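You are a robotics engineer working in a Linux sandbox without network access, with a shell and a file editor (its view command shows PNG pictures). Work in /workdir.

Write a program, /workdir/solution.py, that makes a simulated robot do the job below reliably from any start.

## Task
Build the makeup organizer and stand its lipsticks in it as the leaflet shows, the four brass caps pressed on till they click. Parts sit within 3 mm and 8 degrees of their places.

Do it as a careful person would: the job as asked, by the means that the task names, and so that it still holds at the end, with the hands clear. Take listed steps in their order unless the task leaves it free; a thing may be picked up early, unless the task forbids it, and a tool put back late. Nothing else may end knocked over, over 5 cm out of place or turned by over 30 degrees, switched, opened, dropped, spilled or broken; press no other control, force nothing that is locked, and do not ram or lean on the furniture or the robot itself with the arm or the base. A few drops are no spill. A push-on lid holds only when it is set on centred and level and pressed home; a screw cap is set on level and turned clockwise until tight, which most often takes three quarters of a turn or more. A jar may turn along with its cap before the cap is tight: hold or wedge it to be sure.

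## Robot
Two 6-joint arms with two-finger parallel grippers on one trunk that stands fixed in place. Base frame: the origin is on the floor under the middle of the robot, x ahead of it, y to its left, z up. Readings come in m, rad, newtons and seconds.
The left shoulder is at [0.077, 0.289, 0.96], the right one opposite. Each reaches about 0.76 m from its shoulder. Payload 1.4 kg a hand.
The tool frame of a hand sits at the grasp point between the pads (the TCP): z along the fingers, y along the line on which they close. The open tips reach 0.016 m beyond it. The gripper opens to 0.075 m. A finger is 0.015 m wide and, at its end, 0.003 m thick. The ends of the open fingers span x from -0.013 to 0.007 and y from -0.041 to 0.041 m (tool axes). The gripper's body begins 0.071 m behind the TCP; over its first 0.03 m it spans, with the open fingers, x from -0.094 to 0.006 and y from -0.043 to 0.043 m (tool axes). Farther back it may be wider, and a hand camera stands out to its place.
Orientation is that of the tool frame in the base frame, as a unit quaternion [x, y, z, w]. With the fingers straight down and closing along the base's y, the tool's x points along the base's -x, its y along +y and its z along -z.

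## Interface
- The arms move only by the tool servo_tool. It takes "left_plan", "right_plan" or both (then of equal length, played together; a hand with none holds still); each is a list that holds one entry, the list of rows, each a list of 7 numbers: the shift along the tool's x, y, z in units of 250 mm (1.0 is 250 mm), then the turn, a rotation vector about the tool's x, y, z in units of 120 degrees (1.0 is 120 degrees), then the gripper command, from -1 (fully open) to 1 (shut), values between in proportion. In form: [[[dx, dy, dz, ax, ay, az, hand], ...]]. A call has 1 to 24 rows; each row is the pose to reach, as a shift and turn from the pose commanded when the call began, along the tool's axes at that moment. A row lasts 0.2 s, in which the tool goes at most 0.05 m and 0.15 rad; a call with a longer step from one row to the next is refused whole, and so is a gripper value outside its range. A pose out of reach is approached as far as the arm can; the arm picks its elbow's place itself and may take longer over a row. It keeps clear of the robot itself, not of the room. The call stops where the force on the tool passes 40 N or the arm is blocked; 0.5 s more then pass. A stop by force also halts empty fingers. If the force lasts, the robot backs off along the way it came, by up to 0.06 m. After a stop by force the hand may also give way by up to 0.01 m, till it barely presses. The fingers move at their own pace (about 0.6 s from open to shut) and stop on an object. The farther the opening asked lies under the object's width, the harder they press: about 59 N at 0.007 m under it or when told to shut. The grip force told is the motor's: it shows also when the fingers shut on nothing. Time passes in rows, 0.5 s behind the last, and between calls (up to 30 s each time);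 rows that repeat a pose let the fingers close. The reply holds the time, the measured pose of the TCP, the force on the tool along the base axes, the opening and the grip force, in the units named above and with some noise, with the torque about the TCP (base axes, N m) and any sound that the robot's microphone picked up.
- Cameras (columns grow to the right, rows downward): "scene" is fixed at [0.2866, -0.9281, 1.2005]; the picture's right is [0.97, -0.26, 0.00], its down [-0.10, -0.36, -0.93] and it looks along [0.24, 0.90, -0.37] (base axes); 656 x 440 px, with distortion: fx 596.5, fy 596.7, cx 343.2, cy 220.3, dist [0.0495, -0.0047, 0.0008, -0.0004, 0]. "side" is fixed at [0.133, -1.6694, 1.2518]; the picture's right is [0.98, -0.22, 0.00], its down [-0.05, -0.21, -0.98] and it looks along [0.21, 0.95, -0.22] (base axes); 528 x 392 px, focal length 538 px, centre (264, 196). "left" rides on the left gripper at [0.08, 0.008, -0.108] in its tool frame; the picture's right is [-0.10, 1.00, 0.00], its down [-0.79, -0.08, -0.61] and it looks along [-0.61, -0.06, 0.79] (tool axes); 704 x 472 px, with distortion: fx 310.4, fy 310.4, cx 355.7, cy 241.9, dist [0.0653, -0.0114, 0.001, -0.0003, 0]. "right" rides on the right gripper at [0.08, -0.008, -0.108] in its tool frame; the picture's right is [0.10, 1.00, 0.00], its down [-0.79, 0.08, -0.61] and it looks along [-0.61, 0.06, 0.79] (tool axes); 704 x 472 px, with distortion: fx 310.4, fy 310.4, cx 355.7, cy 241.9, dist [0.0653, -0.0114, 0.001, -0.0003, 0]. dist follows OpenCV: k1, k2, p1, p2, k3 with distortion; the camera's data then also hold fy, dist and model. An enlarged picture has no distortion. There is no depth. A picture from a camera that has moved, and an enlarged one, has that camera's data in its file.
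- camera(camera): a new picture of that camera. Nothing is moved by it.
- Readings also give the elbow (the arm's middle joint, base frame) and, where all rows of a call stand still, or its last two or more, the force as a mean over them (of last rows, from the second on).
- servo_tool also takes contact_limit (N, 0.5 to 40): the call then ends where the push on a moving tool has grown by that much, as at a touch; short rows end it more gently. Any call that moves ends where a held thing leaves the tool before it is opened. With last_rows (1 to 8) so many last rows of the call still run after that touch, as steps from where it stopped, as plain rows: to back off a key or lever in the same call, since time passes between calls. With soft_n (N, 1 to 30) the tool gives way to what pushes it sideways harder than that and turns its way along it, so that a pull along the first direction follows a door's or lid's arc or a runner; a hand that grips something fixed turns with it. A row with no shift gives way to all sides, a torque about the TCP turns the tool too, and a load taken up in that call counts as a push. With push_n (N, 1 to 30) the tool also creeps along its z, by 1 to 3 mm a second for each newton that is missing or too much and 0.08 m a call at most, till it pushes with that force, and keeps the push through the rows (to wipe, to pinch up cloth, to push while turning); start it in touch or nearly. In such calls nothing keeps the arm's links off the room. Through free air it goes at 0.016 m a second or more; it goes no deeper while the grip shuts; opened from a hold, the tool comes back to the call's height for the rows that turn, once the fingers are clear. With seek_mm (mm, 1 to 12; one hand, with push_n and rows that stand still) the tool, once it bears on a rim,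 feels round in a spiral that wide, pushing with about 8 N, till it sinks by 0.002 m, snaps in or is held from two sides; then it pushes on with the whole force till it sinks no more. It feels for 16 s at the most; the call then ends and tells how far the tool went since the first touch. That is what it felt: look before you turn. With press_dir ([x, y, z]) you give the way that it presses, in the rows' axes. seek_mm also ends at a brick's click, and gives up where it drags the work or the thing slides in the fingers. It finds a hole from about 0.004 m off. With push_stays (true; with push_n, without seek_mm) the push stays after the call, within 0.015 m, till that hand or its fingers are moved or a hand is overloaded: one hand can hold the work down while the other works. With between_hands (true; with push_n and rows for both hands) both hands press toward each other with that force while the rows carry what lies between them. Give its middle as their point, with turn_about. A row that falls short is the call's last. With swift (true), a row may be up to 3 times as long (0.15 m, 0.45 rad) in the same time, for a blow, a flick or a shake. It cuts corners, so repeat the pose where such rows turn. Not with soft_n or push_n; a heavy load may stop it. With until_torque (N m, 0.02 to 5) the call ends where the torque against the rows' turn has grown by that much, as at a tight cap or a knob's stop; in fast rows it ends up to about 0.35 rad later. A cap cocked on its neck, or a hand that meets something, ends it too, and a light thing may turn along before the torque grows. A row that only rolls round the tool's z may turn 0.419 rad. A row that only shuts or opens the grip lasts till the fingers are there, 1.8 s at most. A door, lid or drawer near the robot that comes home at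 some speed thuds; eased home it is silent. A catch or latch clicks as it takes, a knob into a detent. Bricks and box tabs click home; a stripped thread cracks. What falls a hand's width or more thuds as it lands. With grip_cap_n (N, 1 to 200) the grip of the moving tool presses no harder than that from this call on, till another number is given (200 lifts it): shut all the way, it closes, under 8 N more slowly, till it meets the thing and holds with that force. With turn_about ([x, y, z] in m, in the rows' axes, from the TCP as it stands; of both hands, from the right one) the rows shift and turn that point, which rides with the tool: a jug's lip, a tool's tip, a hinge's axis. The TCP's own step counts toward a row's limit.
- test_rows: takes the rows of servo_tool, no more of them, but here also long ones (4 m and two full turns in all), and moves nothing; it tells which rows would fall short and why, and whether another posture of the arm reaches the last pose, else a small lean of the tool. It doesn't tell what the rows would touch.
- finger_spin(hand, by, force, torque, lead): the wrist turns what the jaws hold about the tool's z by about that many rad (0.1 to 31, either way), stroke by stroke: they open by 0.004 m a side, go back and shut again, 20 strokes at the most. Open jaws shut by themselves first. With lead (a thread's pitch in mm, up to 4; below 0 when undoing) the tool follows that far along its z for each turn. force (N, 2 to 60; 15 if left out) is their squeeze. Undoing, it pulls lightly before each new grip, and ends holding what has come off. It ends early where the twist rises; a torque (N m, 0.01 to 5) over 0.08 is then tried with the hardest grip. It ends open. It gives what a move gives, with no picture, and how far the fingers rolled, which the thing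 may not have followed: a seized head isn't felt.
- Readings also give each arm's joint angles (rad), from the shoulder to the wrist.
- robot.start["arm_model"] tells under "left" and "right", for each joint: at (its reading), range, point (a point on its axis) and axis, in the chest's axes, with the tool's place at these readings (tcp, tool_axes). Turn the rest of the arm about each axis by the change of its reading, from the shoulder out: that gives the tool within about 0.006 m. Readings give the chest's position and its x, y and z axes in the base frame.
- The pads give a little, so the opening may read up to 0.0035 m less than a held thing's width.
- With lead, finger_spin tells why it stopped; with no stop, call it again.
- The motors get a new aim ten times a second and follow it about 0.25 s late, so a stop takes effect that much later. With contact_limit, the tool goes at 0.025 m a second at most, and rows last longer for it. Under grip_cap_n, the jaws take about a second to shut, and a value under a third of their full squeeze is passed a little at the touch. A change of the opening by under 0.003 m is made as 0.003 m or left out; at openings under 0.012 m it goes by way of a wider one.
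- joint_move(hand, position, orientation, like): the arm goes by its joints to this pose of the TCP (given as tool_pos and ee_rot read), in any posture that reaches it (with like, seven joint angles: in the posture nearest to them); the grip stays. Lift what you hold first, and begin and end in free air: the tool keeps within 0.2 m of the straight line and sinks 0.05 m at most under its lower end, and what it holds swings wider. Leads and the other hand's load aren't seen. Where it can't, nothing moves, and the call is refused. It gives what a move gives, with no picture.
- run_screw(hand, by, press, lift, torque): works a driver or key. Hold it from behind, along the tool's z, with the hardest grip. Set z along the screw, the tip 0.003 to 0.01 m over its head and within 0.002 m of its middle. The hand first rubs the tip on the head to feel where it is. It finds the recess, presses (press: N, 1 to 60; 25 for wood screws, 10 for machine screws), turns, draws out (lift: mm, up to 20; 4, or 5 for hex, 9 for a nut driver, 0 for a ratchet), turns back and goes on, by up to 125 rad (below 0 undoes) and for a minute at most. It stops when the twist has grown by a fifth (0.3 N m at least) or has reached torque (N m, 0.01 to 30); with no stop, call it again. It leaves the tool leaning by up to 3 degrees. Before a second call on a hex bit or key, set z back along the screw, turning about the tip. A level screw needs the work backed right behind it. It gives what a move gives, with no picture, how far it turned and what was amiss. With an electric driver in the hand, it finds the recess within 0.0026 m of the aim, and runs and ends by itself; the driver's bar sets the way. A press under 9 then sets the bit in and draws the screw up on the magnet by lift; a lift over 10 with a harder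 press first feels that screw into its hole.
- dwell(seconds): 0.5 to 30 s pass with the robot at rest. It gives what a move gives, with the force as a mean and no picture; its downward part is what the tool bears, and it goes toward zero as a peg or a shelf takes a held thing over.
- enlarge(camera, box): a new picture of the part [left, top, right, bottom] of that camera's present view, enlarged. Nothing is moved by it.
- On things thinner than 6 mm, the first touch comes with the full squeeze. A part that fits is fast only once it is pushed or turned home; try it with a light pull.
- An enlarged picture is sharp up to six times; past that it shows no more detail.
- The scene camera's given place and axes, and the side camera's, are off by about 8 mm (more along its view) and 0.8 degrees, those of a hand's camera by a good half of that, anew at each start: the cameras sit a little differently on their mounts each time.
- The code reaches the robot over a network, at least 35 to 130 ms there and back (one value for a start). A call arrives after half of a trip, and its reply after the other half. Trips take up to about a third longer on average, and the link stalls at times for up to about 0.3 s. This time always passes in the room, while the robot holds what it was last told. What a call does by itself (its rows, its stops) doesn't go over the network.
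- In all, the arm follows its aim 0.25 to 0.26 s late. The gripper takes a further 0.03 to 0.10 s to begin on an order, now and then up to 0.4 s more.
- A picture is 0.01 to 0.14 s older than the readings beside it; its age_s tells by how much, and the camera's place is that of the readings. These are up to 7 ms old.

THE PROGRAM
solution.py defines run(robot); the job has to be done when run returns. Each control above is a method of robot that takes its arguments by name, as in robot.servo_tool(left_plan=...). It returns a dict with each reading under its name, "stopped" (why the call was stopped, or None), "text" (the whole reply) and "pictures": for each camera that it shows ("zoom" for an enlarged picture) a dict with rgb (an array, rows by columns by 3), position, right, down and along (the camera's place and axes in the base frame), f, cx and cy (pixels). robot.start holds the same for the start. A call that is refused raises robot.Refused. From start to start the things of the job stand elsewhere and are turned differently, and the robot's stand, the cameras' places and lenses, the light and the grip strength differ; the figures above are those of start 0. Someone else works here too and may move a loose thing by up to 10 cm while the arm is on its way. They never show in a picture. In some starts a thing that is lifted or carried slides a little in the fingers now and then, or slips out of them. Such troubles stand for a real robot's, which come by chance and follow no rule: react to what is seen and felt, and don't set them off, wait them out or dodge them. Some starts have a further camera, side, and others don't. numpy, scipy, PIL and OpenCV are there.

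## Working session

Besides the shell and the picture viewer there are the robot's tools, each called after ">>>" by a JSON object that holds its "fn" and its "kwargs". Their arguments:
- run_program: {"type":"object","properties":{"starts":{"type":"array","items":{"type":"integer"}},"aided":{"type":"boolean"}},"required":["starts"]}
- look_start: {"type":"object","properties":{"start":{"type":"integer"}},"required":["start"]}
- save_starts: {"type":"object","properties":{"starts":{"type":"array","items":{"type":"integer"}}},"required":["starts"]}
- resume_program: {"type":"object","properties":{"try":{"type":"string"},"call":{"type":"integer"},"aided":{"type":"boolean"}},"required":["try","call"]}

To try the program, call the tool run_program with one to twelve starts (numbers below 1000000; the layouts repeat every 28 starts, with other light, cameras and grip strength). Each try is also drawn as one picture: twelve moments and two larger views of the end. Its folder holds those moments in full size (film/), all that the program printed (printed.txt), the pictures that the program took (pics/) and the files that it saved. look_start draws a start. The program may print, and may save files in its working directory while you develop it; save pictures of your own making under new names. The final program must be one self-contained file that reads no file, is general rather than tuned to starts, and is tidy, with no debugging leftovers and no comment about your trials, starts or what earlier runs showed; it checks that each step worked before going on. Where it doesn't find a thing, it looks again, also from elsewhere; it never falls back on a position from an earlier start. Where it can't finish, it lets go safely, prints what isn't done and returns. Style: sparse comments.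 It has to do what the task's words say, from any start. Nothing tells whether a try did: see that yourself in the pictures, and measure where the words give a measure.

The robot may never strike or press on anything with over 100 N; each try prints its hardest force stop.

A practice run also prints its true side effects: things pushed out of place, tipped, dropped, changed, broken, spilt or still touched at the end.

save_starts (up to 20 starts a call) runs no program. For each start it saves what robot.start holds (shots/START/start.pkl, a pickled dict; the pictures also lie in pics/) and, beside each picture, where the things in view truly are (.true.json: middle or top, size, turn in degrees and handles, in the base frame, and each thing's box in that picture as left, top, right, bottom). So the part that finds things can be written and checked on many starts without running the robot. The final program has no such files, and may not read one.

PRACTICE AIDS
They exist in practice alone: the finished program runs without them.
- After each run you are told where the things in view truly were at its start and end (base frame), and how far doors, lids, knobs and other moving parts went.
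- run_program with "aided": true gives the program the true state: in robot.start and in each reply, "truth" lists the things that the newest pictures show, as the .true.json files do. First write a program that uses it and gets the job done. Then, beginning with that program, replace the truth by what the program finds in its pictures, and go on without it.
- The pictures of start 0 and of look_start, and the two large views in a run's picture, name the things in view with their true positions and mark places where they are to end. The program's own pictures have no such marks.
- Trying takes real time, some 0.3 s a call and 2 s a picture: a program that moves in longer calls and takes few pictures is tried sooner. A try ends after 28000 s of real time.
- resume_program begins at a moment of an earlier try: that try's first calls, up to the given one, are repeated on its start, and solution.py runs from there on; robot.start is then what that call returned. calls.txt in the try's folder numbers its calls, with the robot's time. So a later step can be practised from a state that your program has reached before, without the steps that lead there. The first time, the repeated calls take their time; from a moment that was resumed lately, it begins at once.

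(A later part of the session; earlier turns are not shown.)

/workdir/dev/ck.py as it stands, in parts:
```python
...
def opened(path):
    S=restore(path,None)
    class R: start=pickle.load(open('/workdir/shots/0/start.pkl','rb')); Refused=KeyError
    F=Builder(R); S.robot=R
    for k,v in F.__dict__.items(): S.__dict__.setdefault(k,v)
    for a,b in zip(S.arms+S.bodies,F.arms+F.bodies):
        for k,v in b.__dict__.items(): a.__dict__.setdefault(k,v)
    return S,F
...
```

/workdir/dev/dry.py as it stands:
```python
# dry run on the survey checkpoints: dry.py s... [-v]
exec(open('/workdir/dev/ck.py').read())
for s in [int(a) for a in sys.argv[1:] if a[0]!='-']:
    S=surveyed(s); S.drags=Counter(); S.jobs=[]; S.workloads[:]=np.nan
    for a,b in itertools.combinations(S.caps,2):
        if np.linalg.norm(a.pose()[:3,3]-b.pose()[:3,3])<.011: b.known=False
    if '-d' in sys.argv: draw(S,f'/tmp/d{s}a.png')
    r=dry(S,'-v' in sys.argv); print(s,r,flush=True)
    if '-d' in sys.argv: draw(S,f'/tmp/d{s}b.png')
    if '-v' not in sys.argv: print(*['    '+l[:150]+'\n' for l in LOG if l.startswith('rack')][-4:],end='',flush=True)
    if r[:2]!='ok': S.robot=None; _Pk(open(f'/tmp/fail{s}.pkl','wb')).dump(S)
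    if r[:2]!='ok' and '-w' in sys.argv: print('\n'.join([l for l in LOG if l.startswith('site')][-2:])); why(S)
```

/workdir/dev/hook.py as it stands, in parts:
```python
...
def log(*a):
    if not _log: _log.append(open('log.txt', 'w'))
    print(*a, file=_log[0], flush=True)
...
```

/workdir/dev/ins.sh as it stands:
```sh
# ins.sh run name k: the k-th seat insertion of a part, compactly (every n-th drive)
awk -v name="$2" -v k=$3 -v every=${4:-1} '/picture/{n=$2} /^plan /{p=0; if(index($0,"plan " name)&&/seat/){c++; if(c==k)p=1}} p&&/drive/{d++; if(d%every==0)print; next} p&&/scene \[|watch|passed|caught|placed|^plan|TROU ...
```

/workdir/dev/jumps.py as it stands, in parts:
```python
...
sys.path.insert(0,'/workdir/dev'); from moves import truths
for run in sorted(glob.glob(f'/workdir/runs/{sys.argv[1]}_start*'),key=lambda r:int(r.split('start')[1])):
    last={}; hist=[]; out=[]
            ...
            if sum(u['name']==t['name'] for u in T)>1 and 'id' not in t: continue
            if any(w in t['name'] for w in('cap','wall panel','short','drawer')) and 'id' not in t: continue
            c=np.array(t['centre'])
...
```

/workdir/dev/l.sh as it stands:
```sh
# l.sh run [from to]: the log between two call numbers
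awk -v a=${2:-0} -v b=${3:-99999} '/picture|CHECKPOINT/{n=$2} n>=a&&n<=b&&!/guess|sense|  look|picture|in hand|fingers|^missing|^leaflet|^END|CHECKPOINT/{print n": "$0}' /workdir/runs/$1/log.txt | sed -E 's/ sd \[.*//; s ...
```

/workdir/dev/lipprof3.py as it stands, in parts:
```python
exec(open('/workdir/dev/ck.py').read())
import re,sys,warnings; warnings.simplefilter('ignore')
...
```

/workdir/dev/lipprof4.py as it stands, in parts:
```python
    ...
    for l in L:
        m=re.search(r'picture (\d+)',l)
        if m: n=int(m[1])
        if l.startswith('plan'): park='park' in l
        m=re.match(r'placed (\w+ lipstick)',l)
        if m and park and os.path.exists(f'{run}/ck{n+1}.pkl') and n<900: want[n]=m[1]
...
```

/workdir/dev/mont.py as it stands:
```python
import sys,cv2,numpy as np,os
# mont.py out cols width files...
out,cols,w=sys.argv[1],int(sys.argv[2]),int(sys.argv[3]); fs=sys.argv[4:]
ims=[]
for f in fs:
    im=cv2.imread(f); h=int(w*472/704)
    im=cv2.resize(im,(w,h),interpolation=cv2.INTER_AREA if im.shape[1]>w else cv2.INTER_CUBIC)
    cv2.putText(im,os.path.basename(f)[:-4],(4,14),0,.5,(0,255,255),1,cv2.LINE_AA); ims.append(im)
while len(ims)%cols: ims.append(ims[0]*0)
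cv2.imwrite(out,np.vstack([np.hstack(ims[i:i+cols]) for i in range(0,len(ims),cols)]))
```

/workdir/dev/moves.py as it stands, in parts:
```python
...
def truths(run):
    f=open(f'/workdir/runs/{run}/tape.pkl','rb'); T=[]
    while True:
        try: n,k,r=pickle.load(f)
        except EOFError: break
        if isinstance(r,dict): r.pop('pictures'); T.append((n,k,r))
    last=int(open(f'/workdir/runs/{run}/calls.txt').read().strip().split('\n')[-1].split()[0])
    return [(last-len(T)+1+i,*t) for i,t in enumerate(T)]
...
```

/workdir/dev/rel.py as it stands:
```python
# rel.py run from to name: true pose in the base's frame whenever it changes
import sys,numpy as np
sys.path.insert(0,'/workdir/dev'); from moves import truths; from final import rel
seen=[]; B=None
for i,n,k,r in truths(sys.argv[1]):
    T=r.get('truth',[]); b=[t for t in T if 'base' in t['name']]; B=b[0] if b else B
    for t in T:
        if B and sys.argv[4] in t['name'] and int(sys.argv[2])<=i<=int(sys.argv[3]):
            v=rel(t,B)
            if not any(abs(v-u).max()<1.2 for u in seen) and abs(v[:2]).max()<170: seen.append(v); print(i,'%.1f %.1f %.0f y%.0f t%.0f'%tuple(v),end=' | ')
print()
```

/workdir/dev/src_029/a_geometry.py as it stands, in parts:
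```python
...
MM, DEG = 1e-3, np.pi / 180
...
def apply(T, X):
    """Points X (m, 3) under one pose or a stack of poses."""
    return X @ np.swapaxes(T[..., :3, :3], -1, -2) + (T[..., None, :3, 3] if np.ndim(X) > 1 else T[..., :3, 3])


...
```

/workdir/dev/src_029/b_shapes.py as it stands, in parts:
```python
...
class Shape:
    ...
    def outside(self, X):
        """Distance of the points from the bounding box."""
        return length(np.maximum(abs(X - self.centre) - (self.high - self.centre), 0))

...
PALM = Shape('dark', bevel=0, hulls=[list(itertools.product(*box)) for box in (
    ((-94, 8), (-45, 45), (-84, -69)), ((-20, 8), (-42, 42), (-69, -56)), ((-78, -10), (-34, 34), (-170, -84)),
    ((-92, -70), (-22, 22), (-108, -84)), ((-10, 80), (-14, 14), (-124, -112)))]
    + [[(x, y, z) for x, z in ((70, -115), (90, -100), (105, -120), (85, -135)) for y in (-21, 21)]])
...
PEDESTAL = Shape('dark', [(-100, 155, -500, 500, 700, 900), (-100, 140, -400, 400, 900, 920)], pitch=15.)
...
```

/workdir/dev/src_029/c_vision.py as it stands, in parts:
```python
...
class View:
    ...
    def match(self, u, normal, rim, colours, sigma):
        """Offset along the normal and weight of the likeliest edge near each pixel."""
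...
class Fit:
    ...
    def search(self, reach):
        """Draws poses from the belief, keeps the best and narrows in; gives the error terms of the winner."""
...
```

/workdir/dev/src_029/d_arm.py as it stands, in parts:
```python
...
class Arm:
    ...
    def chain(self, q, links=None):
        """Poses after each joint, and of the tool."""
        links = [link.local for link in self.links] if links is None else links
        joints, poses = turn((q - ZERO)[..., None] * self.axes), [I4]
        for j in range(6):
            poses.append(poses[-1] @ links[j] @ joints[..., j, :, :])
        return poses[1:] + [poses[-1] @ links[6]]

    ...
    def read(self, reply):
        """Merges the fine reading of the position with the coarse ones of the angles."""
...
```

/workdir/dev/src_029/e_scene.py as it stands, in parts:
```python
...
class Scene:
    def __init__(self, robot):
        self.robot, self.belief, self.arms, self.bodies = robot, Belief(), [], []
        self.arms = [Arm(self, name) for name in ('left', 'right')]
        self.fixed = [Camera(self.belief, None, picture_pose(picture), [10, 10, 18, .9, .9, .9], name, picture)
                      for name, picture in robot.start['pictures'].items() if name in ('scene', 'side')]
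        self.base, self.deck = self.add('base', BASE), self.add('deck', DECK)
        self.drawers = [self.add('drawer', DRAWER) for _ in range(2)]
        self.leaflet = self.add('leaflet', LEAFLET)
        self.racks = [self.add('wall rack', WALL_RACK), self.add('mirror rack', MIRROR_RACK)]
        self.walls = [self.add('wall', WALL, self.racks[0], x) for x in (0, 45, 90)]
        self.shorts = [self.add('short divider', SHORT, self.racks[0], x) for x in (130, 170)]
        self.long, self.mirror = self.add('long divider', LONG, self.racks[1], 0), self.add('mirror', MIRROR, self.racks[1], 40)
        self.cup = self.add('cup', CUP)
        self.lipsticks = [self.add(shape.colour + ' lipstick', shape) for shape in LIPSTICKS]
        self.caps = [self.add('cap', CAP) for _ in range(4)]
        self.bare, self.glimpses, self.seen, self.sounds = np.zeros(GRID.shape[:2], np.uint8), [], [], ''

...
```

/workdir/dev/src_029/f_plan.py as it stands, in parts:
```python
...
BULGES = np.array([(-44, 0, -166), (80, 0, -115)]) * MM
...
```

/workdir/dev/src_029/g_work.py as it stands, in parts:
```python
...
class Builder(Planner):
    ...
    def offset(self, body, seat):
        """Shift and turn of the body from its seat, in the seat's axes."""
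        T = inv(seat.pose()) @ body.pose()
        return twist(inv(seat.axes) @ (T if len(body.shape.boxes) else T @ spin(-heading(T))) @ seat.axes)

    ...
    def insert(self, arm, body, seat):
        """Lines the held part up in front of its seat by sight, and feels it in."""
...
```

```bash
cd /workdir; cat > dev/err.py <<'E'
# err.py batch: estimate minus truth of each part's centre just before its first insertion attempt (base axes, mm)
import sys,glob,re,numpy as np
sys.path.insert(0,'/workdir/dev'); from moves import truths; from final import rel
np.set_printoptions(precision=1,suppress=True,linewidth=200)
H={'wall':28,'long divider':17,'short divider':17,'mirror':55,'cup':37.5,'cap':7,'lipstick':38}; KEY={'wall':'wall panel','cap':'rod cap'}
out={}
for run in sorted(glob.glob(f'/workdir/runs/{sys.argv[1]}_start*'),key=lambda r:int(r.split('start')[1])):
    T={i:r.get('truth',[]) for i,n,k,r in truths(run.split('/')[-1])}; n=0; cur=None
    def where(n,name,near):
        b=[t for t in T.get(n,[]) if 'base' in t['name']]; c=[rel(t,b[0]) for t in T.get(n,[]) if KEY.get(name,name) in t['name']] if b else []
        return min(c,key=lambda v:np.linalg.norm(v[:len(near)]-near)) if c else None
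    vec=lambda l:np.array(l.split('[')[1].split(']')[0].split(),float)
    for l in open(run+'/log.txt'):
        m=re.search(r'picture (\d+)',l)
        if m: n=int(m[1])
        m=re.match(r'plan (.*) (left|right) row \d+ tilt (\d+)',l)
        if m: cur=dict(name=m[1],tilt=int(m[3]),hand=[],drives=0) if ' seat ' in l and m[1] not in('deck','drawer') else None
        if not cur: continue
        if 'in hand' in l: cur['hand'].append(vec(l))
        if 'drive' in l: cur['drives']+=1
        if '  watch [' in l and not cur['drives']: cur['watch']=vec(l)
        if '  scene [' in l and not cur['drives']: cur['est'],cur['n']=vec(l),n
        if l.startswith('placed') and 'est' in cur:
            name=cur['name']; kind='lipstick' if 'lip' in name else name
            b=[t for t in T[cur['n']] if 'base' in t['name']]
            c=[t for t in T[cur['n']] if KEY.get(name,name) in t['name']]
            if not b or not c: continue
            t=rel(max(c,key=lambda t:t['centre'][2]),b[0]); f=where(n,name,t[:2])
            if f is None: continue
            e=cur['est']; p=vec(l); ce=lambda e:e[:3]+np.cross(np.radians(e[3:]),[0,0,H[kind]])
            err=ce(e)-ce(p)-(t[:3]-f[:3])
            out.setdefault(kind,[]).append('%s:t%d %s%s h%s d%d'%(run.split('start')[1],cur['tilt'],err,'*' if (e==cur['watch']).all() else '',(cur['hand'][1]-cur['hand'][0])[[0,2,4]],cur['drives']))
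for k,v in out.items():
    if len(sys.argv)<3 or k.split()[0] in sys.argv[2:]: print(k); print('\n'.join('  '+' | '.join(re.sub(' +',' ',x) for x in v[i:i+3]) for i in range(0,len(v),3)))
E
python dev/err.py 029 wall long short mirror
```

```text
wall
  0:t42 [-0.4 -0. 0.3] h[1. 0.2 0. ] d4 | 0:t20 [ 0.1 -0.4 -0.3] h[-0.1 1.4 -0. ] d5 | 0:t35 [0.1 0.5 0.7] h[-0.1 0.9 -0.2] d10
  1:t20 [-0.4 -0.5 -0.7] h[-0.3 0.3 -0.2] d6 | 1:t35 [-0.6 1.5 0.1] h[-0.8 0.2 -0.1] d13 | 1:t47 [-1.6 1.1 -0.3] h[-1.9 2.8 1.5] d16
  3:t28 [-1.6 0.5 0.2] h[-0. -0.2 -0.2] d6 | 3:t28 [-0.9 0.1 0.5] h[-0.7 -0.1 -0.5] d7 | 3:t42 [-0.6 0.6 0.6] h[ 0.2 -0.3 0.3] d13
  4:t20 [-0.2 0.3 -0.6] h[-0.5 0.7 -0.1] d11 | 4:t20 [ 0. 0.7 -0.1] h[-0.4 1.1 -0. ] d11 | 4:t35 [-0.6 -1.1 0. ] h[-0.8 -0.1 0.1] d6
  5:t51 [ 2.2 6.7 -2.8]* h[-0.1 0.6 -1. ] d89 | 5:t35 [0.6 0.4 0.6] h[-0.1 -1.5 -0.2] d4 | 5:t51 [-0.7 1.4 1. ] h[-0.2 -0.1 -1.7] d6
  6:t35 [ 0.8 -0.1 0.5] h[-0.1 -0.7 1.3] d6 | 6:t20 [ 0.1 1. -0.1] h[-0.2 1. -0.1] d4 | 6:t35 [0.3 0.3 0.6] h[-0.8 0.9 -0.1] d5
  9:t20 [-0.9 0. 0.6] h[-0.2 -0. -0.5] d12 | 9:t28 [-0.1 0.1 -0.3] h[-0.1 0.5 -0.2] d11 | 9:t35 [-0.2 0.6 0.7] h[-0.5 0.7 -0.4] d13
  10:t28 [1.2 0.2 0.3] h[ 0. -0.4 -0.4] d47 | 10:t20 [ 0.6 -0.2 1. ] h[ 0.4 -2.8 -1. ] d12 | 10:t42 [0.6 1. 1.1] h[-1. -0.1 -0.5] d11
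  11:t20 [-0.8 1.1 -0.5] h[-0.4 0.8 -0. ] d5 | 11:t10 [0. 1.5 0.3] h[-0.1 0.5 -0.1] d5 | 11:t20 [0.4 0.4 0.3] h[-0.1 0.3 -0.2] d5
  13:t10 [-0.3 -0.2 -0.6] h[ 0.9 -4. -0.7] d5 | 13:t20 [0.5 0.6 0.1] h[-0.4 0.5 -1.2] d13 | 13:t20 [ 0.2 -0.3 0.9] h[-0.9 -0.6 -1.3] d12
  14:t20 [-0.3 -0.2 -0. ] h[-0.3 1.3 -0. ] d8 | 14:t20 [-0.3 0.2 0.5] h[-1. 0.9 -0.1] d13 | 14:t35 [0. 0.3 0.4] h[-0.9 -0.6 -0.8] d6
  15:t35 [-0.3 1.2 0.3] h[ 0.4 -2.7 1. ] d6 | 15:t20 [0.1 0.4 0.5] h[-0.7 -0.3 -0.2] d28 | 15:t28 [ 0.7 -3.9 2.7] h[-0.1 -4.7 0.8] d54
  15:t28 [-0.9 0.7 -0.4] h[ 1.2 -2.4 -0.2] d37
long divider
  0:t42 [1.6 0.6 2.9]* h[-0.6 -3.4 -1.4] d26 | 1:t42 [ 1.3 -0.2 0.7] h[-0.1 -2.6 1.6] d13 | 3:t47 [0.9 0.2 0.5] h[-1.4 -0.1 -1.8] d9
  4:t51 [ 4.8 -0. 4.1]* h[-3.9 2.8 0. ] d65 | 5:t54 [ 1.6 -1.8 -0.1]* h[-0.5 0.8 0.2] d8 | 10:t35 [0.7 0.1 1.1] h[-0.7 -1.5 -0. ] d5
  11:t35 [0.5 0.3 0.9] h[ 1.5 -2.7 -0.6] d5 | 14:t28 [ 0.5 -0.4 0.9] h[ 0. -1.2 3.3] d27 | 15:t28 [-2.1 1.2 1.4] h[-2.2 -1. 1.1] d8
short divider
  0:t28 [ 0.5 -0.5 -0.2] h[ 0.5 -1. -0.3] d6 | 0:t35 [-0.3 0.3 -0.2] h[ 0.4 -0.1 -0.2] d6 | 1:t35 [0.2 0.9 0.2] h[ 0.1 -1.4 0.8] d6
  1:t42 [0.3 0.7 0.3] h[-0. -1.4 0.8] d6 | 3:t35 [-1.2 4.8 0.9]* h[-0.7 -2.9 6.6] d137 | 3:t42 [-0.2 -1.1 0.4] h[ 0.3 -1.3 0.4] d24
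  4:t28 [-0.3 -1.1 -0.1] h[ 0.4 -1. 0.1] d15 | 4:t28 [ 1. -0.2 0. ] h[ 0.2 -0.8 0.4] d8 | 5:t54 [-10.1 249.6 -67.1] h[ 0.3 -0.7 0.3] d494
  5:t57 [-16. 248.4 -66.4] h[0.2 0.1 0.6] d420 | 5:t51 [ 0.7 -0.3 0. ] h[ 0.2 -0.1 0.5] d282 | 10:t28 [-0.6 0. 0.1] h[-1.2 -2.7 5.9] d6
  10:t35 [-1. -0. 0.2] h[-0.1 -0.8 1.5] d5 | 11:t20 [-1.5 -0.5 0.5] h[ 0.5 -1.5 0.3] d50 | 11:t20 [-0.2 0.5 0.3] h[ 0.2 -1.6 0.6] d6
  13:t28 [ 0. -0.5 -0.3] h[ 0. -1.2 1. ] d6 | 13:t20 [-0.4 0.1 -0.2] h[ 0.1 -1.2 1.2] d12 | 14:t28 [ 0.1 0.7 -0.1] h[-0.2 -1.5 -1.2] d7
  14:t28 [ 0.2 -4. 1.8]* h[-1.1 -2.4 5.9] d116 | 15:t28 [-0. 0.7 -0.6] h[-0.5 -1.3 0.1] d6 | 15:t28 [-0.1 -0.9 -0.1] h[ 0.1 -1.1 0.2] d14
mirror
  0:t54 [-0.7 -0.6 -1.5] h[-1.2 2.7 0.8] d7 | 3:t54 [-1.2 -0.1 0.9] h[-1.9 3.4 0.2] d12 | 4:t54 [-1.5 -0.3 0.5] h[-2. 2.6 -0.7] d13
  10:t51 [-1.2 -0.8 -0.7] h[-0.2 0.1 0.8] d14 | 11:t42 [-0.5 0.4 -0.3] h[-1.5 -0. -2. ] d9 | 13:t54 [-1.3 -0. 1.1] h[-8.6 11.3 -0.2] d6
  14:t54 [0.3 0.3 0.8] h[-2.4 2.2 -1.2] d7 | 15:t47 [-2.2 -0.6 -0.2] h[ 1.9 -4. 0.6] d20
```

```bash
cd /workdir; sh dev/ins.sh 029_start10 wall 1 3 | paste - - ; echo; sh dev/ins.sh 029_start15 wall 2 2 | paste - -; echo;  sh dev/ins.sh 029_start15 drawer 1 3 | paste - - | head -18; echo; sh dev/l.sh 029_start0 600 634 | grep -v drive | head -20; grep -n "^61[0-6] " runs/029_start0/calls.txt | cut -c1-200
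```

```text
18: plan wall right row 6 tilt 28 skew 0 0 cost 0.3 0.5 0.8 seat []	29: watch [ 1.7 -1.6 37.4 0.1 0 0]
31: watch [-0.7 -4.7 14.1 -2.8 0.1 0.2]	32: scene [-0.7 -5.1 13.9 -3.2 0.1 0.2]
 d [ 1.0 -2.6 6.5 -0.4 -2.2 0]	 d [ 3.9 1.0 3.0 -0.7 -2.5 0]
32: passed 2 [ 3.9 1.0 3.0 -0.7 -2.5 0]	32: passed 0 [-2.4 0.3 7.3 -0.2 -2.7 0]
 d [-3.3 -0.2 7.0 -0.2 -0.6 0]	 d [-2.9 -0.4 6.4 -0.2 -0.7 1.1]
 d [-2.8 -1.1 6.7 -0.1 -0.8 0.3]	32: caught 2 [-2.9 -1.3 6.9 -0.3 -0.8 -0.7]
 d [-3.6 -1.0 6.8 -0.2 0.2 1.1]	 d [-3.0 -1.0 7.1 -0.1 0.2 -1.1]
 d [-3.3 -2.2 6.9 -0.4 0.2 1.6 ]	32: caught 2 [-3.4 -2.3 7.1 -0.2 0.3 2.8]
62: watch [-0.6 -4.1 15.3 -2.5 0 -0.2]	63: scene [-0.6 -4.5 15.2 -2.8 0 -0.2]
 d [ 2.2 -1.5 6.4 -0.3 -2.3 0]	 d [ 0.1 0 6.7 -0.8 -2.0 0]
 d [-0.7 -3.2 7.0 -0.5 -1.9 0]	 d [-1.3 -1.9 6.5 -0.8 -1.9 0]
63: caught 2 [ 0.8 -0.3 4.9 -0.8 -2.5 0]	81: watch [ 0.2 -4.8 11.6 -3.6 0.2 -0.1]
82: scene [ 0.2 -4.9 11.7 -3.5 0.2 -0.1]	 d [ 3.3 -1.7 5.4 -0.4 -2.5 0.1]
 d [ 1.6 -0.9 5.1 -0.3 -2.3 0]	82: passed 2 [ 1.4 1.8 2.8 -0.6 -2.3 0]
 d [-1.7 1.6 5.5 -0.1 -2.9 0]	82: passed 0 [-1.7 1.6 5.5 -0.1 -2.9 0]
82: passed 2 [-1.0 0.9 -0.5 -0.2 -1.4 0.1]	82: passed 2 [-1.0 0.9 -0.5 -0.2 -1.4 0.1]
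82: passed 2 [-0.3 0.8 0.1 -0.3 -0.2 0.1]	98: placed wall [ 0.2 -0.1 -0.3 0.2 0.2 0]

163: plan wall right row 5 tilt 20 skew 0 0 cost 0.2 0.2 0.4 seat []	174: watch [0 0.7 40.9 0 0 -0.3]
176: watch [-1.7 -1.9 15.9 -2.8 0.3 0.1]	177: scene [-1.7 -2.1 16.3 -2.9 0.5 0.2]
179: watch [ 1 -4.3 12.1 -3.0 0 -0.1]	180: scene [ 1.0 -4.5 12.4 -3.1 0 -0.1]
 d [ 3.0 -2.0 5.2 -0.4 -2.5 0]	 d [-0.4 -2.0 5.1 -0.4 -1.8 0.1]
 d [-0.3 0 5.4 -0.8 -1.9 0]	 d [ 1.4 -3.8 5.4 -0.4 -2.2 0]
 d [ 0.8 -3.2 5.1 -0.3 -2.2 0]	 d [ 0.5 -0.5 5.6 -0.8 -2.1 0.2]
 d [ 1.9 1.6 4.1 -1.1 -2.2 0.5]	180: caught 2 [ 1.6 2.0 4.4 -1.6 -2.2 0.4]
200: watch [ 1.5 -4.2 14.6 -2.7 0.3 -0.1]	201: scene [ 1.6 -4.4 15 -2.7 0.4 0]
 d [ 0.8 -2.9 7.7 -0.3 -2.2 0.2]	 d [ 0.6 -4.2 5.5 -0.6 -2.1 -0.2]
 d [0 -3.2 6.1 -0.5 -2 0]	 d [ 0.7 1.5 5.5 -0.7 -2 -0.1]
 d [ 3.7 -0.8 0.7 0.1 -2.9 0]	201: passed 2 [ 3.7 -0.8 0.7 0.1 -2.9 0]
201: passed 0 [-1.3 0.3 0.8 0.3 -3.0 0]	 d [-1.4 -0.3 0.5 0 -1.2 0]
201: passed 2 [-1.4 -0.3 0.5 0 -1.2 0]	201: passed 2 [-1.4 -0.3 0.5 0 -1.2 0]
 d [-1.0 -0.3 0.1 0.1 0 0]	201: passed 2 [-1.0 -0.3 0.1 0.1 0 0]
221: placed wall [-0.5 0.4 0 0 0.1 -0.1 ]	

513: plan drawer left row 94 tilt 10 skew 0 0 cost 0.3 0.3 0.6 seat []	546: watch [ 1.9 10.8 138.9 0.1 -0.3 0.2]
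548: watch [ -1.1 -1.7 127.7 0.1 -0.2 0]	549: scene [ -1.6 -0.8 128.2 0 -0.2 0]
 d [ -2.5 -5.3 121.4 -0.8 -0.2 -0.5]	 d [ -1.3 -1.2 121.3 -0.9 -0.1 -0.6]
 d [ -1.5 -2.9 120.8 -0.9 -0.1 -0.6]	 d [ -4.2 -2.6 121.1 -0.8 -0.1 -0.5]
 d [ 0.2 -1.4 121.0 -0.8 0 -0.5]	 d [ 4.5 -0.7 111.4 -0.3 -0.2 -0.1]
 d [ 4.0 0.3 110.6 -0.8 -0.6 -0.6]	 d [ 5.9 -0.5 111.7 -0.8 -0.2 -0.5]
 d [ 9.6 -1.2 110.9 -0.2 -0.3 -0.1 ]	 d [ 1.6 -0.7 111.0 -0.3 -0.3 -0.2]
 d [ 2.9 -0.8 111.7 -0.8 -0.1 -0.4]	 d [ 6.1 -0.5 111.0 -0.5 -0.2 -0.3]
 d [ 3.3 -0.8 111.1 -0.7 -0.3 -0.4]	 d [ 3.1 -2.5 110.6 -0.8 0 -0.5]
549: caught 2 [ 5.5 -2.7 112.3 -1.0 0 -0.7 ]	597: watch [ -2.0 -2.4 128.6 0 0 -0.2]
598: scene [ -2.3 -1.6 129.1 -0.2 0 -0.2]	600: watch [ 0.3 -0.1 127.2 0 -0.3 -0.2]
601: scene [ 0.3 -0.1 127.2 0 -0.3 -0.2]	 d [ -0.7 -1.1 111.0 0 0.3 0]
 d [-0.7 -0.6 86.1 0 0.3 -0.1]	 d [ 0.1 -0.8 62.6 0 0.1 -0.1]
601: passed 2 [ 0.1 -0.8 62.6 0 0.1 -0.1]	601: passed 2 [-0.2 -0.4 54.6 0 0.1 -0.1]
615: placed drawer [-0.1 -0.5 55.5 -1.2 0.4 0.1]	619: refit wall

606: placed short divider [ 0.0 0.0 0.2 0.1 -0.1 -0.1]
606: plan short divider right row 24 tilt 35 skew 0 0 cost 0.3 0.8 1.1 seat []
610: took short divider miss 0.6 gap 1.6 58.9
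610: refit cup
618: watch [-3.6 0.3 56.2 -0.3 0.5 0.1]
620: watch [-1.4 0.7 42.4 1.0 0.3 0.1]
621: scene [-1.5 1.4 41.9 1.1 0.2 0.1]
621: passed 2 [ 0.2 -0.5 13.3 0.0 0.1 -0.0]
621: passed 2 [ 0.8 -0.4 6.5 0.0 0.0 0.1]
621: passed 2 [ 0.4 -0.3 0.0 0.1 0.1 -0.0]
634: placed short divider [ 0.0 -0.0 0.1 0.0 -0.1 -0.0]
634: plan cup right row 8 tilt 42 skew 0 0 cost 0.6 0.4 1.0 seat []
610:610 1121.9 s camera
611:611 1123.7 s servo_tool
612:612 1125.1 s servo_tool
613:613 1126.1 s servo_tool
614:614 1128.3 s servo_tool
615:615 1128.4 s camera
616:616 1134.4 s servo_tool
```

```bash
cd /workdir; awk '/picture|CHECKPOINT/{n=$2} NR>=596&&NR<=634&&!/picture/{print n": "$0}' runs/029_start0/log.txt | cut -c1-130; python - <<'E'
import sys,numpy as np
sys.path.insert(0,'dev'); from moves import truths
for i,n,k,r in truths('029_start0'):
    if 'out of reach' in r.get('text','') : print(i,n,[ (a,len(k[a][0])) for a in k if 'plan' in a],r['text'][:420].replace('\n',' '),r['right_joint angles'],r['left_joint angles'],'\n')
E
```

```text
474:      drive [ -0.99  -2.68 114.03   0.     0.     0.  ] [ -2.2   -7.01 118.99  -1.1   -0.07  -0.41]
474:      drive [ -0.36  -0.67 114.03   0.     0.     0.  ] [ -2.15  -5.07 119.04  -1.07  -0.12  -0.35]
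474:      drive [  0.58   1.54 114.03   0.     0.     0.  ] [ -1.44  -2.42 119.15  -1.01  -0.2   -0.26]
474:      drive [  1.96   3.86 114.03   0.     0.     0.  ] [  0.9    1.75 117.18  -0.64  -0.09   0.11]
474:      drive [  0.9    1.75 109.18   0.     0.     0.  ] [  2.41   1.47 111.    -0.46  -0.1    0.18]
474:      drive [  0.9    1.75 103.     0.     0.     0.  ] [  1.62   1.04 103.44  -0.14  -0.07  -0.04]
474:      drive [ 0.9   1.75 95.44  0.    0.    0.  ] [ 2.19  1.01 97.09 -0.23  0.14  0.17]
474:      drive [ 0.9   1.75 89.09  0.    0.    0.  ] [ 1.18  0.71 88.22 -0.12  0.03 -0.12]
474:      drive [ 0.9   1.75 80.22  0.    0.    0.  ] [ 1.42  1.17 81.07  0.04  0.16  0.13]
474:      drive [ 0.9   1.75 73.07  0.    0.    0.  ] [ 1.72  1.1  74.01  0.06  0.15  0.06]
474:      drive [ 0.9   1.75 66.01  0.    0.    0.  ] [ 2.62  0.62 66.84 -0.41 -0.18  0.12]
474:    passed 2 [ 2.62  0.62 66.84 -0.41 -0.18  0.12]
474:      drive [ 0.9   1.75 58.84  0.    0.    0.  ] [ 1.29  0.82 59.79 -0.14 -0.1  -0.  ]
474:      drive [ 0.9   1.75 53.    0.    0.    0.  ] [ 0.79  0.86 54.17 -0.05  0.02  0.02]
474:    passed 2 [ 0.79  0.86 54.17 -0.05  0.02  0.02]
474:   look left base 0.74/35 deck 0.81/376 drawer 0.60/201 mirror r 0.77/75 wall 0.38/4 long div 0.87/95 mirror 0.71/15 cup 0.78/
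497: placed drawer [-0.56 -0.06 55.58 -2.01 -0.93  0.52]
497: CHECKPOINT 497  cpu 196 rss 326
497: push right tilt 42 cost 1.2 []
497: TROUBLE the right arm was stopped: out of reach
502: CHECKPOINT 502  cpu 196 rss 326
502: push right tilt 35 cost 1.2 []
502:   look right base 0.76/221 deck 0.76/206 drawer 0.51/216 drawer 0.52/62 wall rac 0.77/100 wall 0.49/25 wall 0.97/18 short di 
504:   look right base 0.79/217 deck 0.75/147 drawer 0.50/178 drawer 0.46/67 wall rac 0.77/111 wall 0.45/32 wall 0.93/20 short di 
504:    faint drawer
506: TROUBLE the right arm was stopped: out of reach
512: CHECKPOINT 512  cpu 200 rss 326
512: push right tilt 47 cost 1.3 []
512: TROUBLE the right arm was stopped: out of reach
514: CHECKPOINT 514  cpu 200 rss 326
514: push left tilt 35 cost 1.4 []
514:   look left base 0.87/114 deck 0.67/323 drawer 0.53/213 drawer 0.40/127 wall 0.57/24 wall 0.79/12 long div 0.92/2 mirror 0.60
514:    faint drawer
518: TROUBLE the left arm was stopped: out of reach
518: SKIP ['drawer']
501 servo_tool [('right_plan', 18)] time_s: 958.7 left_tool_pos: [0.2275, 0.4764, 1.0067] left_ee_rot: [-0.361, 0.928, 0.032, 0.082] left_force: [2.1, 1.2, 1.3] left_moment: [-0.08, 0.03, 0.04] left_finger_gap: 0.0214 left_grasp_force: 0.1 left_joint angles: [-0.808, -0.099, 0.0, 1.798, 1.267, 1.559, -0.065] left_elbow: [0.056, 0.2952, 1.2232] right_tool_pos: [0.3003, 0.0435, 0.8365] right_ee_rot: [0.269, 0.893, -0.15, 0.328] right_force: [2.3, 5.0, 0. [1.138, 0.852, 0.0, 1.253, 1.292, 2.271, 1.819] [-0.808, -0.099, 0.0, 1.798, 1.267, 1.559, -0.065] 

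511 servo_tool [('right_plan', 7)] time_s: 971.9 left_tool_pos: [0.2273, 0.4763, 1.0066] left_ee_rot: [-0.361, 0.928, 0.032, 0.082] left_force: [1.7, 1.3, 1.3] left_moment: [-0.03, 0.01, 0.06] left_finger_gap: 0.0214 left_grasp_force: 0.0 left_joint angles: [-0.808, -0.101, 0.0, 1.799, 1.265, 1.559, -0.065] left_elbow: [0.056, 0.2952, 1.2232] right_tool_pos: [0.2959, 0.0375, 0.8106] right_ee_rot: [0.277, 0.916, -0.137, 0.254] right_force: [0.0, -2.6,  [1.084, 0.824, 0.0, 1.368, 1.145, 2.126, 1.728] [-0.808, -0.101, 0.0, 1.799, 1.265, 1.559, -0.065] 

513 servo_tool [('right_plan', 8)] time_s: 974.5 left_tool_pos: [0.2272, 0.4762, 1.0069] left_ee_rot: [-0.361, 0.928, 0.032, 0.083] left_force: [1.9, 2.0, 2.3] left_moment: [-0.08, 0.03, 0.0] left_finger_gap: 0.0214 left_grasp_force: 0.0 left_joint angles: [-0.808, -0.101, 0.0, 1.799, 1.265, 1.559, -0.065] left_elbow: [0.055, 0.295, 1.2229] right_tool_pos: [0.3008, 0.0388, 0.8496] right_ee_rot: [0.261, 0.883, -0.162, 0.355] right_force: [1.5, -1.6, 1. [1.155, 0.846, 0.0, 1.234, 1.356, 2.328, 1.848] [-0.808, -0.101, 0.0, 1.799, 1.265, 1.559, -0.065] 

519 servo_tool [('left_plan', 5)] time_s: 990.5 left_tool_pos: [0.2846, 0.0559, 0.8197] left_ee_rot: [-0.217, 0.937, 0.076, 0.264] left_force: [-1.1, 1.7, 1.6] left_moment: [-0.03, 0.02, 0.02] left_finger_gap: 0.0 left_grasp_force: 40.4 left_joint angles: [0.979, 0.377, 0.0, 2.058, 0.654, 2.126, 1.419] left_elbow: [0.1251, 0.203, 1.2049] left hand out of reach, approached as far as the arm can: row 1 (row 1: the arm would meet the robot's body; short [-1.482, 0.059, 0.0, 1.648, 1.307, 1.593, -0.084] [0.979, 0.377, 0.0, 2.058, 0.654, 2.126, 1.419] 
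```

```bash
cd /workdir; python - <<'E'
import sys,numpy as np,glob
sys.path.insert(0,'dev'); from moves import truths
for run in sorted(glob.glob('runs/02[6-9]_start*')):
  try: T=truths(run[5:])
  except Exception as e: continue
  for i,n,k,r in T:
    t=r.get('text','')
    if 'out of reach' in t: a=[x for x in('left','right') if x+'_plan' in k][0]; print(run[5:],i,a,r[a+'_tool_pos'],t[t.index('out of reach')+46:][:260].replace('\n',' '))
E
R=runs/029_start0; python dev/mont.py /tmp/m.jpg 2 600 $R/o504.jpg $R/o506.jpg
```

```text
029_start0 501 right [0.3003, 0.0435, 0.8365] : row 16 (row 16: the arm would meet the robot's body; short by 0.011 m and 0.017 rad) right joints allow a turn about the tool's z of: [0.175, 0.0] chest position: [0.0001, 0.0, 0.96] chest axes: [[1.0, 0.0, 0.0], [0.0, 1.0, 0.0], [0.0, 0.0, 1.0]]
029_start0 511 right [0.2959, 0.0375, 0.8106] : row 1 (row 1: the arm would meet the robot's body; short by 0.003 m and 0.017 rad) right joints allow a turn about the tool's z of: [0.175, 0.0] chest position: [0.0001, 0.0, 0.96] chest axes: [[1.0, 0.0, 0.0], [0.0, 1.0, 0.0], [0.0, 0.0, 1.0]]
029_start0 513 right [0.3008, 0.0388, 0.8496] : row 5 (row 5: the arm would meet the robot's body; short by 0.007 m and 0.017 rad) right joints allow a turn about the tool's z of: [0.175, 0.0] chest position: [0.0001, 0.0, 0.96] chest axes: [[1.0, 0.0, 0.0], [0.0, 1.0, 0.0], [0.0, 0.0, 1.0]]
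029_start0 519 left [0.2846, 0.0559, 0.8197] : row 1 (row 1: the arm would meet the robot's body; short by 0.004 m and 0.0 rad) right_tool_pos: [0.077, -0.5729, 1.0061] right_ee_rot: [0.643, 0.763, -0.053, 0.037] right_force: [2.1, -2.6, 1.2] right_moment: [-0.07, 0.02, -0.09] right_finger_gap: 0.0 right
```

View /tmp/m.jpg

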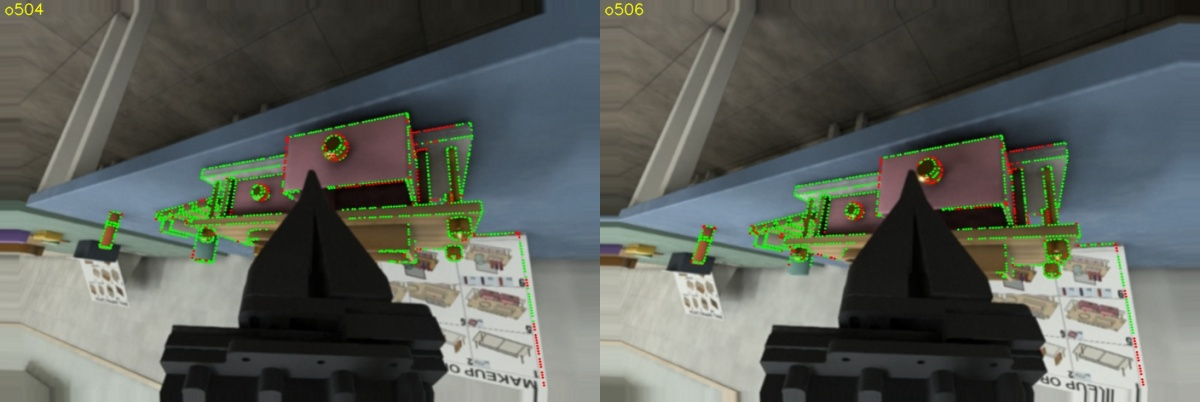

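```bash
cd /workdir; cat > /tmp/t.py <<'E'
exec(open('/workdir/dev/ck.py').read())
import sys; sys.path.insert(0,'/workdir/dev'); from moves import truths
S,F=opened('/workdir/runs/029_start0/ck498.pkl'); np.set_printoptions(precision=0,suppress=True)
def show(tag,r,a):
    arm=S.arms[a=='right']; q=np.array(r[a+'_joint angles'])[[0,1,3,4,5,6]]; P=arm.chain(q,arm.nominal); T=P[6]
    H=apply(T,PALM.hull); return tag,'bulges',apply(T,BULGES).ravel()*1000,'d',PEDESTAL.outside(apply(T,BULGES))*1000,'palm min x',H[H[:,0].argmin()]*1000,'wrist',P[4][:3,3]*1000,P[3][:3,3]*1000
for i,n,k,r in truths('029_start0'):
    if 'out of reach' in r.get('text',''): print(*show(i,r,[x for x in('left','right') if x+'_plan' in k][0]))
best=[]
for run in glob.glob('/workdir/runs/029_start*'):
    for i,n,k,r in truths(run.split('/')[-1]):
        for a in('left','right'):
            if a+'_plan' in k and r[a+'_tool_pos'][0]<.36 and abs(r[a+'_tool_pos'][1])<.2 and r[a+'_tool_pos'][2]<.9 and 'out of reach' not in r['text']:
                s=show(run[-7:]+' %d'%i,r,a); best.append((s[6][0],s))
for b in sorted(best,key=lambda b:b[0])[:24:3]: print(*b[1])
E
python /tmp/t.py
```

```text
501 bulges [245. 101. 989. 192. 125. 869.] d [114.  37.] palm min x [161. 120. 858.] wrist [245. 101. 989.] [ 253.  118. 1061.]
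511 bulges [263.  83. 973. 194. 117. 863.] d [120.  39.] palm min x [162. 113. 856.] wrist [263.  83. 973.] [ 270.   96. 1046.]
513 bulges [238. 102. 997. 190. 121. 873.] d [113.  35.] palm min x [159. 115. 861.] wrist [237. 102. 997.] [ 246.  122. 1068.]
519 bulges [242.  30. 984. 170.  -3. 875.] d [108.  15.] palm min x [140.   6. 867.] wrist [242.  30. 984.] [ 240.   33. 1058.]
_start0 517 bulges [241.  28. 990. 169.  -4. 881.] d [111.  14.] palm min x [138.   4. 873.] wrist [241.  28. 990.] [ 238.   32. 1064.]
_start0 505 bulges [263.  83. 974. 196. 117. 863.] d [121.  41.] palm min x [164. 113. 856.] wrist [263.  84. 974.] [ 270.   97. 1047.]
_start0 503 bulges [262.  84. 990. 196. 115. 877.] d [128.  41.] palm min x [164. 111. 870.] wrist [262.  84. 990.] [ 270.   99. 1062.]
_start0 427 bulges [257. -48. 976. 194. -47. 858.] d [117.  39.] palm min x [171. -67. 846.] wrist [257. -48. 977.] [ 242.  -21. 1044.]
_start0 429 bulges [263. -44. 951. 200. -41. 833.] d [112.  45.] palm min x [177. -61. 821.] wrist [263. -44. 952.] [ 247.  -17. 1019.]
_start4 340 bulges [266.  91. 958. 210. 125. 841.] d [117.  55.] palm min x [178. 121. 831.] wrist [266.  91. 958.] [ 272.  102. 1031.]
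_start4 344 bulges [267.  91. 943. 211. 125. 826.] d [114.  56.] palm min x [180. 122. 815.] wrist [267.  91. 943.] [ 273.  102. 1016.]
_start0 385 bulges [243. -32. 984. 244.  82. 914.] d [109.  89.] palm min x [191. -95. 899.] wrist [243. -32. 984.] [ 239.  -25. 1058.]
```

```bash
cd /workdir; awk '/picture|CHECKPOINT/{n=$2} n>=728&&n<=790&&/placed|^plan|TROUBLE|SKIP|site|refit|CHECK/{print n": "$0}' runs/029_start3/log.txt | cut -c1-130 | head -24; cat > /tmp/t.py <<'E'
exec(open('/workdir/dev/ck.py').read())
for p in sorted(glob.glob('/workdir/runs/029_start3/ck7[2-9]*.pkl')):
    S,F=opened(p); print(p[-10:],[(b in S.done,np.round(S.offset(b,S.seats[b])/np.repeat([MM,DEG],3),1)) for b in S.shorts if b.parent is S.deck])
E
python /tmp/t.py; cat dev/dryall.sh; sed -n 1,200p dev/sim.py | head -30; grep -n "def dry" -A32 dev/*.py | cut -c1-220 | head -60
```

```text
728: placed short divider [-0.07  0.29  0.35  0.05 -0.1   0.12]
728: CHECKPOINT 728  cpu 215 rss 282
728: plan short divider right row 8 tilt 42 skew 0 0 cost 0.5 1.0 1.5 seat []
773: placed short divider [-0.33 -0.08  0.31  0.18 -0.29  0.51]
773: CHECKPOINT 773  cpu 220 rss 282
773: plan cup right row 7 tilt 35 skew 0 0 cost 0.3 0.4 0.7 seat []
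785:    refit drawer
/ck729.pkl [(True, array([-0.1,  0.3,  0.4,  0. , -0.1,  0.1]))]
/ck774.pkl [(True, array([-0.3,  0.1,  0.3, -0.1,  0.1,  0.1])), (True, array([-0.3, -0.1,  0.3,  0.2, -0.3,  0.5]))]
# dryall.sh "starts a" "starts b" flags
export OMP_NUM_THREADS=1 OPENBLAS_NUM_THREADS=1; cd /workdir
python dev/dry.py $1 $3 > /tmp/o1 2>&1 & python dev/dry.py $2 $3 > /tmp/o2 2>&1; wait
# kinematic dry run of the whole job: perfect arms, perfect sight
exec(open('/workdir/dev/fake.py').read())
import time
ns['log']=lambda *a: LOG.append(' '.join(map(str,a)))
LOG=[]
def play(a,path,*x,**k): a.reading=a.q=np.array(path)[-1]; [setattr(l,'joint',turn(ax*t)) for l,ax,t in zip(a.links,a.axes,a.q-ZERO)]; a.gap=a.opening if not a.held else a.gap; a.scene.sounds+='snap'; return {}
def grip(a,o,s=None): a.opening=o; a.gap=o or a.scene.width; return {a.name+'_grasp_force':0}
Arm.play=play; Arm.grip=grip; Arm.relax=lambda a:None; Arm.take_command=lambda a:None
Scene.look=lambda S,c,p=None:(None,S.bodies)
_p=Builder.pinch
def pinch(S,m): S.width=m.grips.width[m.row]; _p(S,m)
Builder.pinch=pinch
_l=Builder.let_go
def let_go(S,m):
    _l(S,m); m.body.put(m.seat.parent,m.seat.T@m.seat.way[-1],0)
Builder.let_go=let_go
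Fitting.run=lambda f:f.arm.play([f.arm.solve(f.tool(np.array([0,0,f.seat.short,0,0,0])))[0]])=={}
def dry(S,verbose=False):
    del LOG[:]; t=time.time(); S.rack_home=S.racks[1].pose(); R0=S.racks[1].pose(); err=''
    for a in S.arms: a.lost=False; play(a,[a.solve(station(a,*HOMES[0]))[0]])
    for n in range(60):
        todo=[b for st in S.steps for b in st if b.known and b not in S.done]
        if not todo: break
        st=[st for st in S.steps if todo[0] in st][0]
        try: S.advance([b for b in todo if b in st])
        except Trouble as e: err=str(e); break
    else: err='endless'
    L=[l for l in LOG if l.startswith(("plan","site","push ","rack"))]
    if verbose: print('\n'.join(L))
    B=S.base.pose(); d=inv(R0)@S.racks[1].pose()
dev/sim.py:18:def dry(S,verbose=False):
dev/sim.py-19-    del LOG[:]; t=time.time(); S.rack_home=S.racks[1].pose(); R0=S.racks[1].pose(); err=''
dev/sim.py-20-    for a in S.arms: a.lost=False; play(a,[a.solve(station(a,*HOMES[0]))[0]])
dev/sim.py-21-    for n in range(60):
dev/sim.py-22-        todo=[b for st in S.steps for b in st if b.known and b not in S.done]
dev/sim.py-23-        if not todo: break
dev/sim.py-24-        st=[st for st in S.steps if todo[0] in st][0]
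dev/sim.py-25-        try: S.advance([b for b in todo if b in st])
dev/sim.py-26-        except Trouble as e: err=str(e); break
dev/sim.py-27-    else: err='endless'
dev/sim.py-28-    L=[l for l in LOG if l.startswith(("plan","site","push ","rack"))]
dev/sim.py-29-    if verbose: print('\n'.join(L))
dev/sim.py-30-    B=S.base.pose(); d=inv(R0)@S.racks[1].pose()
dev/sim.py-31-    worst=max([(float(l.split('cost ')[1].split()[0])+float(l.split('cost ')[1].split()[1]),l[5:14]) for l in L if l.startswith('plan') and l.endswith('seat []')] or [(0,'')])
dev/sim.py-32-    return '%-34s moves %d parks %d drags %d base %.2f %.2f %d rack %d mm %d deg worst %.1f %s  %.0fs'%(err or 'ok',n,sum('park' in l and l.endswith('[]') for l in L),sum(l.startswith('dragged') for l in LO
dev/sim.py-33-from collections import Counter
dev/sim.py-34-def why(S):
dev/sim.py-35-    todo=[b for st in S.steps for b in st if b.known and b not in S.done]
dev/sim.py-36-    for b in [b for st in S.steps if todo[0] in st for b in st if b in todo]:
dev/sim.py-37-        for a in S.arms:
dev/sim.py-38-            if a.held: print('   holding',a.name,a.tool.pose()[:3,3]); continue
dev/sim.py-39-            for seat in (None,S.seats[b]):
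dev/sim.py-40-                c,w=S.assess(a,b,seat); print('   ',b.name,b.pose()[:2,3] if not seat else 'seat',a.name,'min %.1f'%c.min(),'n',len(w),dict(Counter(getattr(t,'name',t) for v in w.values() for t in set(v))))
dev/sim.py-41-if __name__=='__main__':
dev/sim.py-42-    for s in [int(a) for a in sys.argv[1:] if a[0]!='-']:
dev/sim.py-43-        S=scene(s); S.leaflet.put(None,pose([max(.76,S.base.pose()[0,3]+.17),S.base.pose()[1,3],.745])@spin(-np.pi/2)@LEANING,0); S.leaflet.known=True
dev/sim.py-44-        r=dry(S,'-v' in sys.argv); print(s,r,flush=True)
dev/sim.py-45-        if r[:2]!='ok': print('\n'.join([l for l in LOG if l.startswith('site')][-2:])); why(S)
```

```bash
cd /workdir; awk '/picture|CHECKPOINT/{n=$2} n>=790&&/^placed|^plan|TROUBLE|SKIP|site|refit short|END short/{print n": "$0}' runs/029_start3/log.txt | cut -c1-130 | head -24; cat > /tmp/t.py <<'E'
exec(open('/workdir/dev/ck.py').read())
for p in sorted(glob.glob('/workdir/runs/029_start3/ck[89]??.pkl'))[:6]:
    S,F=opened(p); print(p[-10:],[(b in S.done,np.round(S.offset(b,S.seats[b])/np.repeat([MM,DEG],3),1).tolist()) for b in S.shorts if b.parent is S.deck])
E
python /tmp/t.py; python dev/rel.py 029_start3 770 990 short | tail -8 | cut -c1-200
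```

```text
799: placed cup [ 0.13 -0.56  0.19  0.29 -0.01  0.  ]
799: plan mirror right row 26 tilt 54 skew -24 10 cost 1.4 0.7 2.1 seat []
836: placed mirror [-0.23  0.21  0.07  0.08  0.06  0.37]
836: plan purple lipstick left row 7 tilt 35 skew 0 0 cost 0.3 0.6 0.9 seat []
868: placed purple lipstick [-3.54  0.78  0.02 -0.15  0.09  0.  ]
868: site: stay 6.9 best 6.9 ideal 6.9
868: TROUBLE no way to move the short divider
868: site: stay 7.0 best 7.0 ideal 7.0
868: TROUBLE no way to move the short divider
868: site: stay 6.3 best 6.3 ideal 6.3
868: TROUBLE no way to move the short divider
868: site: stay 6.6 best 6.6 ideal 6.6
868: TROUBLE no way to move the short divider
868: SKIP ['short divider']
868: plan purple lipstick left row 8 tilt 42 skew 0 0 cost 0.5 0.5 1.0 seat []
903: placed purple lipstick [ 0.44  0.37 -0.38 -0.4   2.06  0.01]
903: site: stay 5.6 best 5.6 ideal 5.6
903: TROUBLE no way to move the short divider
903: site: stay 5.6 best 5.6 ideal 5.6
903: TROUBLE no way to move the short divider
903: site: stay 5.9 best 5.9 ideal 5.9
903: TROUBLE no way to move the short divider
903: site: stay 5.9 best 5.9 ideal 5.9
903: TROUBLE no way to move the short divider
/ck800.pkl [(True, [-0.2, -0.1, 0.3, -0.2, -0.0, 0.2]), (True, [-0.3, -0.5, 0.2, -0.0, -0.2, 0.5])]
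/ck837.pkl [(True, [-0.2, -0.1, 0.2, -0.2, 0.0, 0.6]), (True, [-0.5, -0.6, 0.2, -0.2, -0.0, 1.1])]
/ck869.pkl [(True, [-0.2, -0.1, 0.2, -0.1, -0.0, 0.2]), (False, [-0.5, -0.5, 0.2, -0.0, -0.1, -13.3])]
/ck904.pkl [(True, [-0.2, -0.1, 0.2, -0.1, -0.1, 5.2]), (False, [-0.5, -0.2, 0.3, 0.1, 0.1, -14.0])]
/ck931.pkl [(True, [-0.2, -0.1, 0.2, -0.0, -0.1, 5.1]), (False, [-0.5, -0.2, 0.2, 0.1, 0.1, -14.4])]
/ck935.pkl [(True, [-0.2, -0.1, 0.2, -0.0, -0.1, 5.0]), (True, [-0.5, -0.2, 0.2, 0.1, 0.1, -14.4])]
770 -28.2 -15.3 829 y0 t0 | 770 -57.7 -15.9 829 y1 t0 | 853 -58.1 -15.0 829 y-2 t0 | 856 -58.1 -15.0 829 y-4 t0 | 857 -58.1 -15.0 829 y-7 t0 | 861 -58.1 -15.0 829 y-15 t0 | 892 -28.2 -15.3 829 y4 t0 |
```

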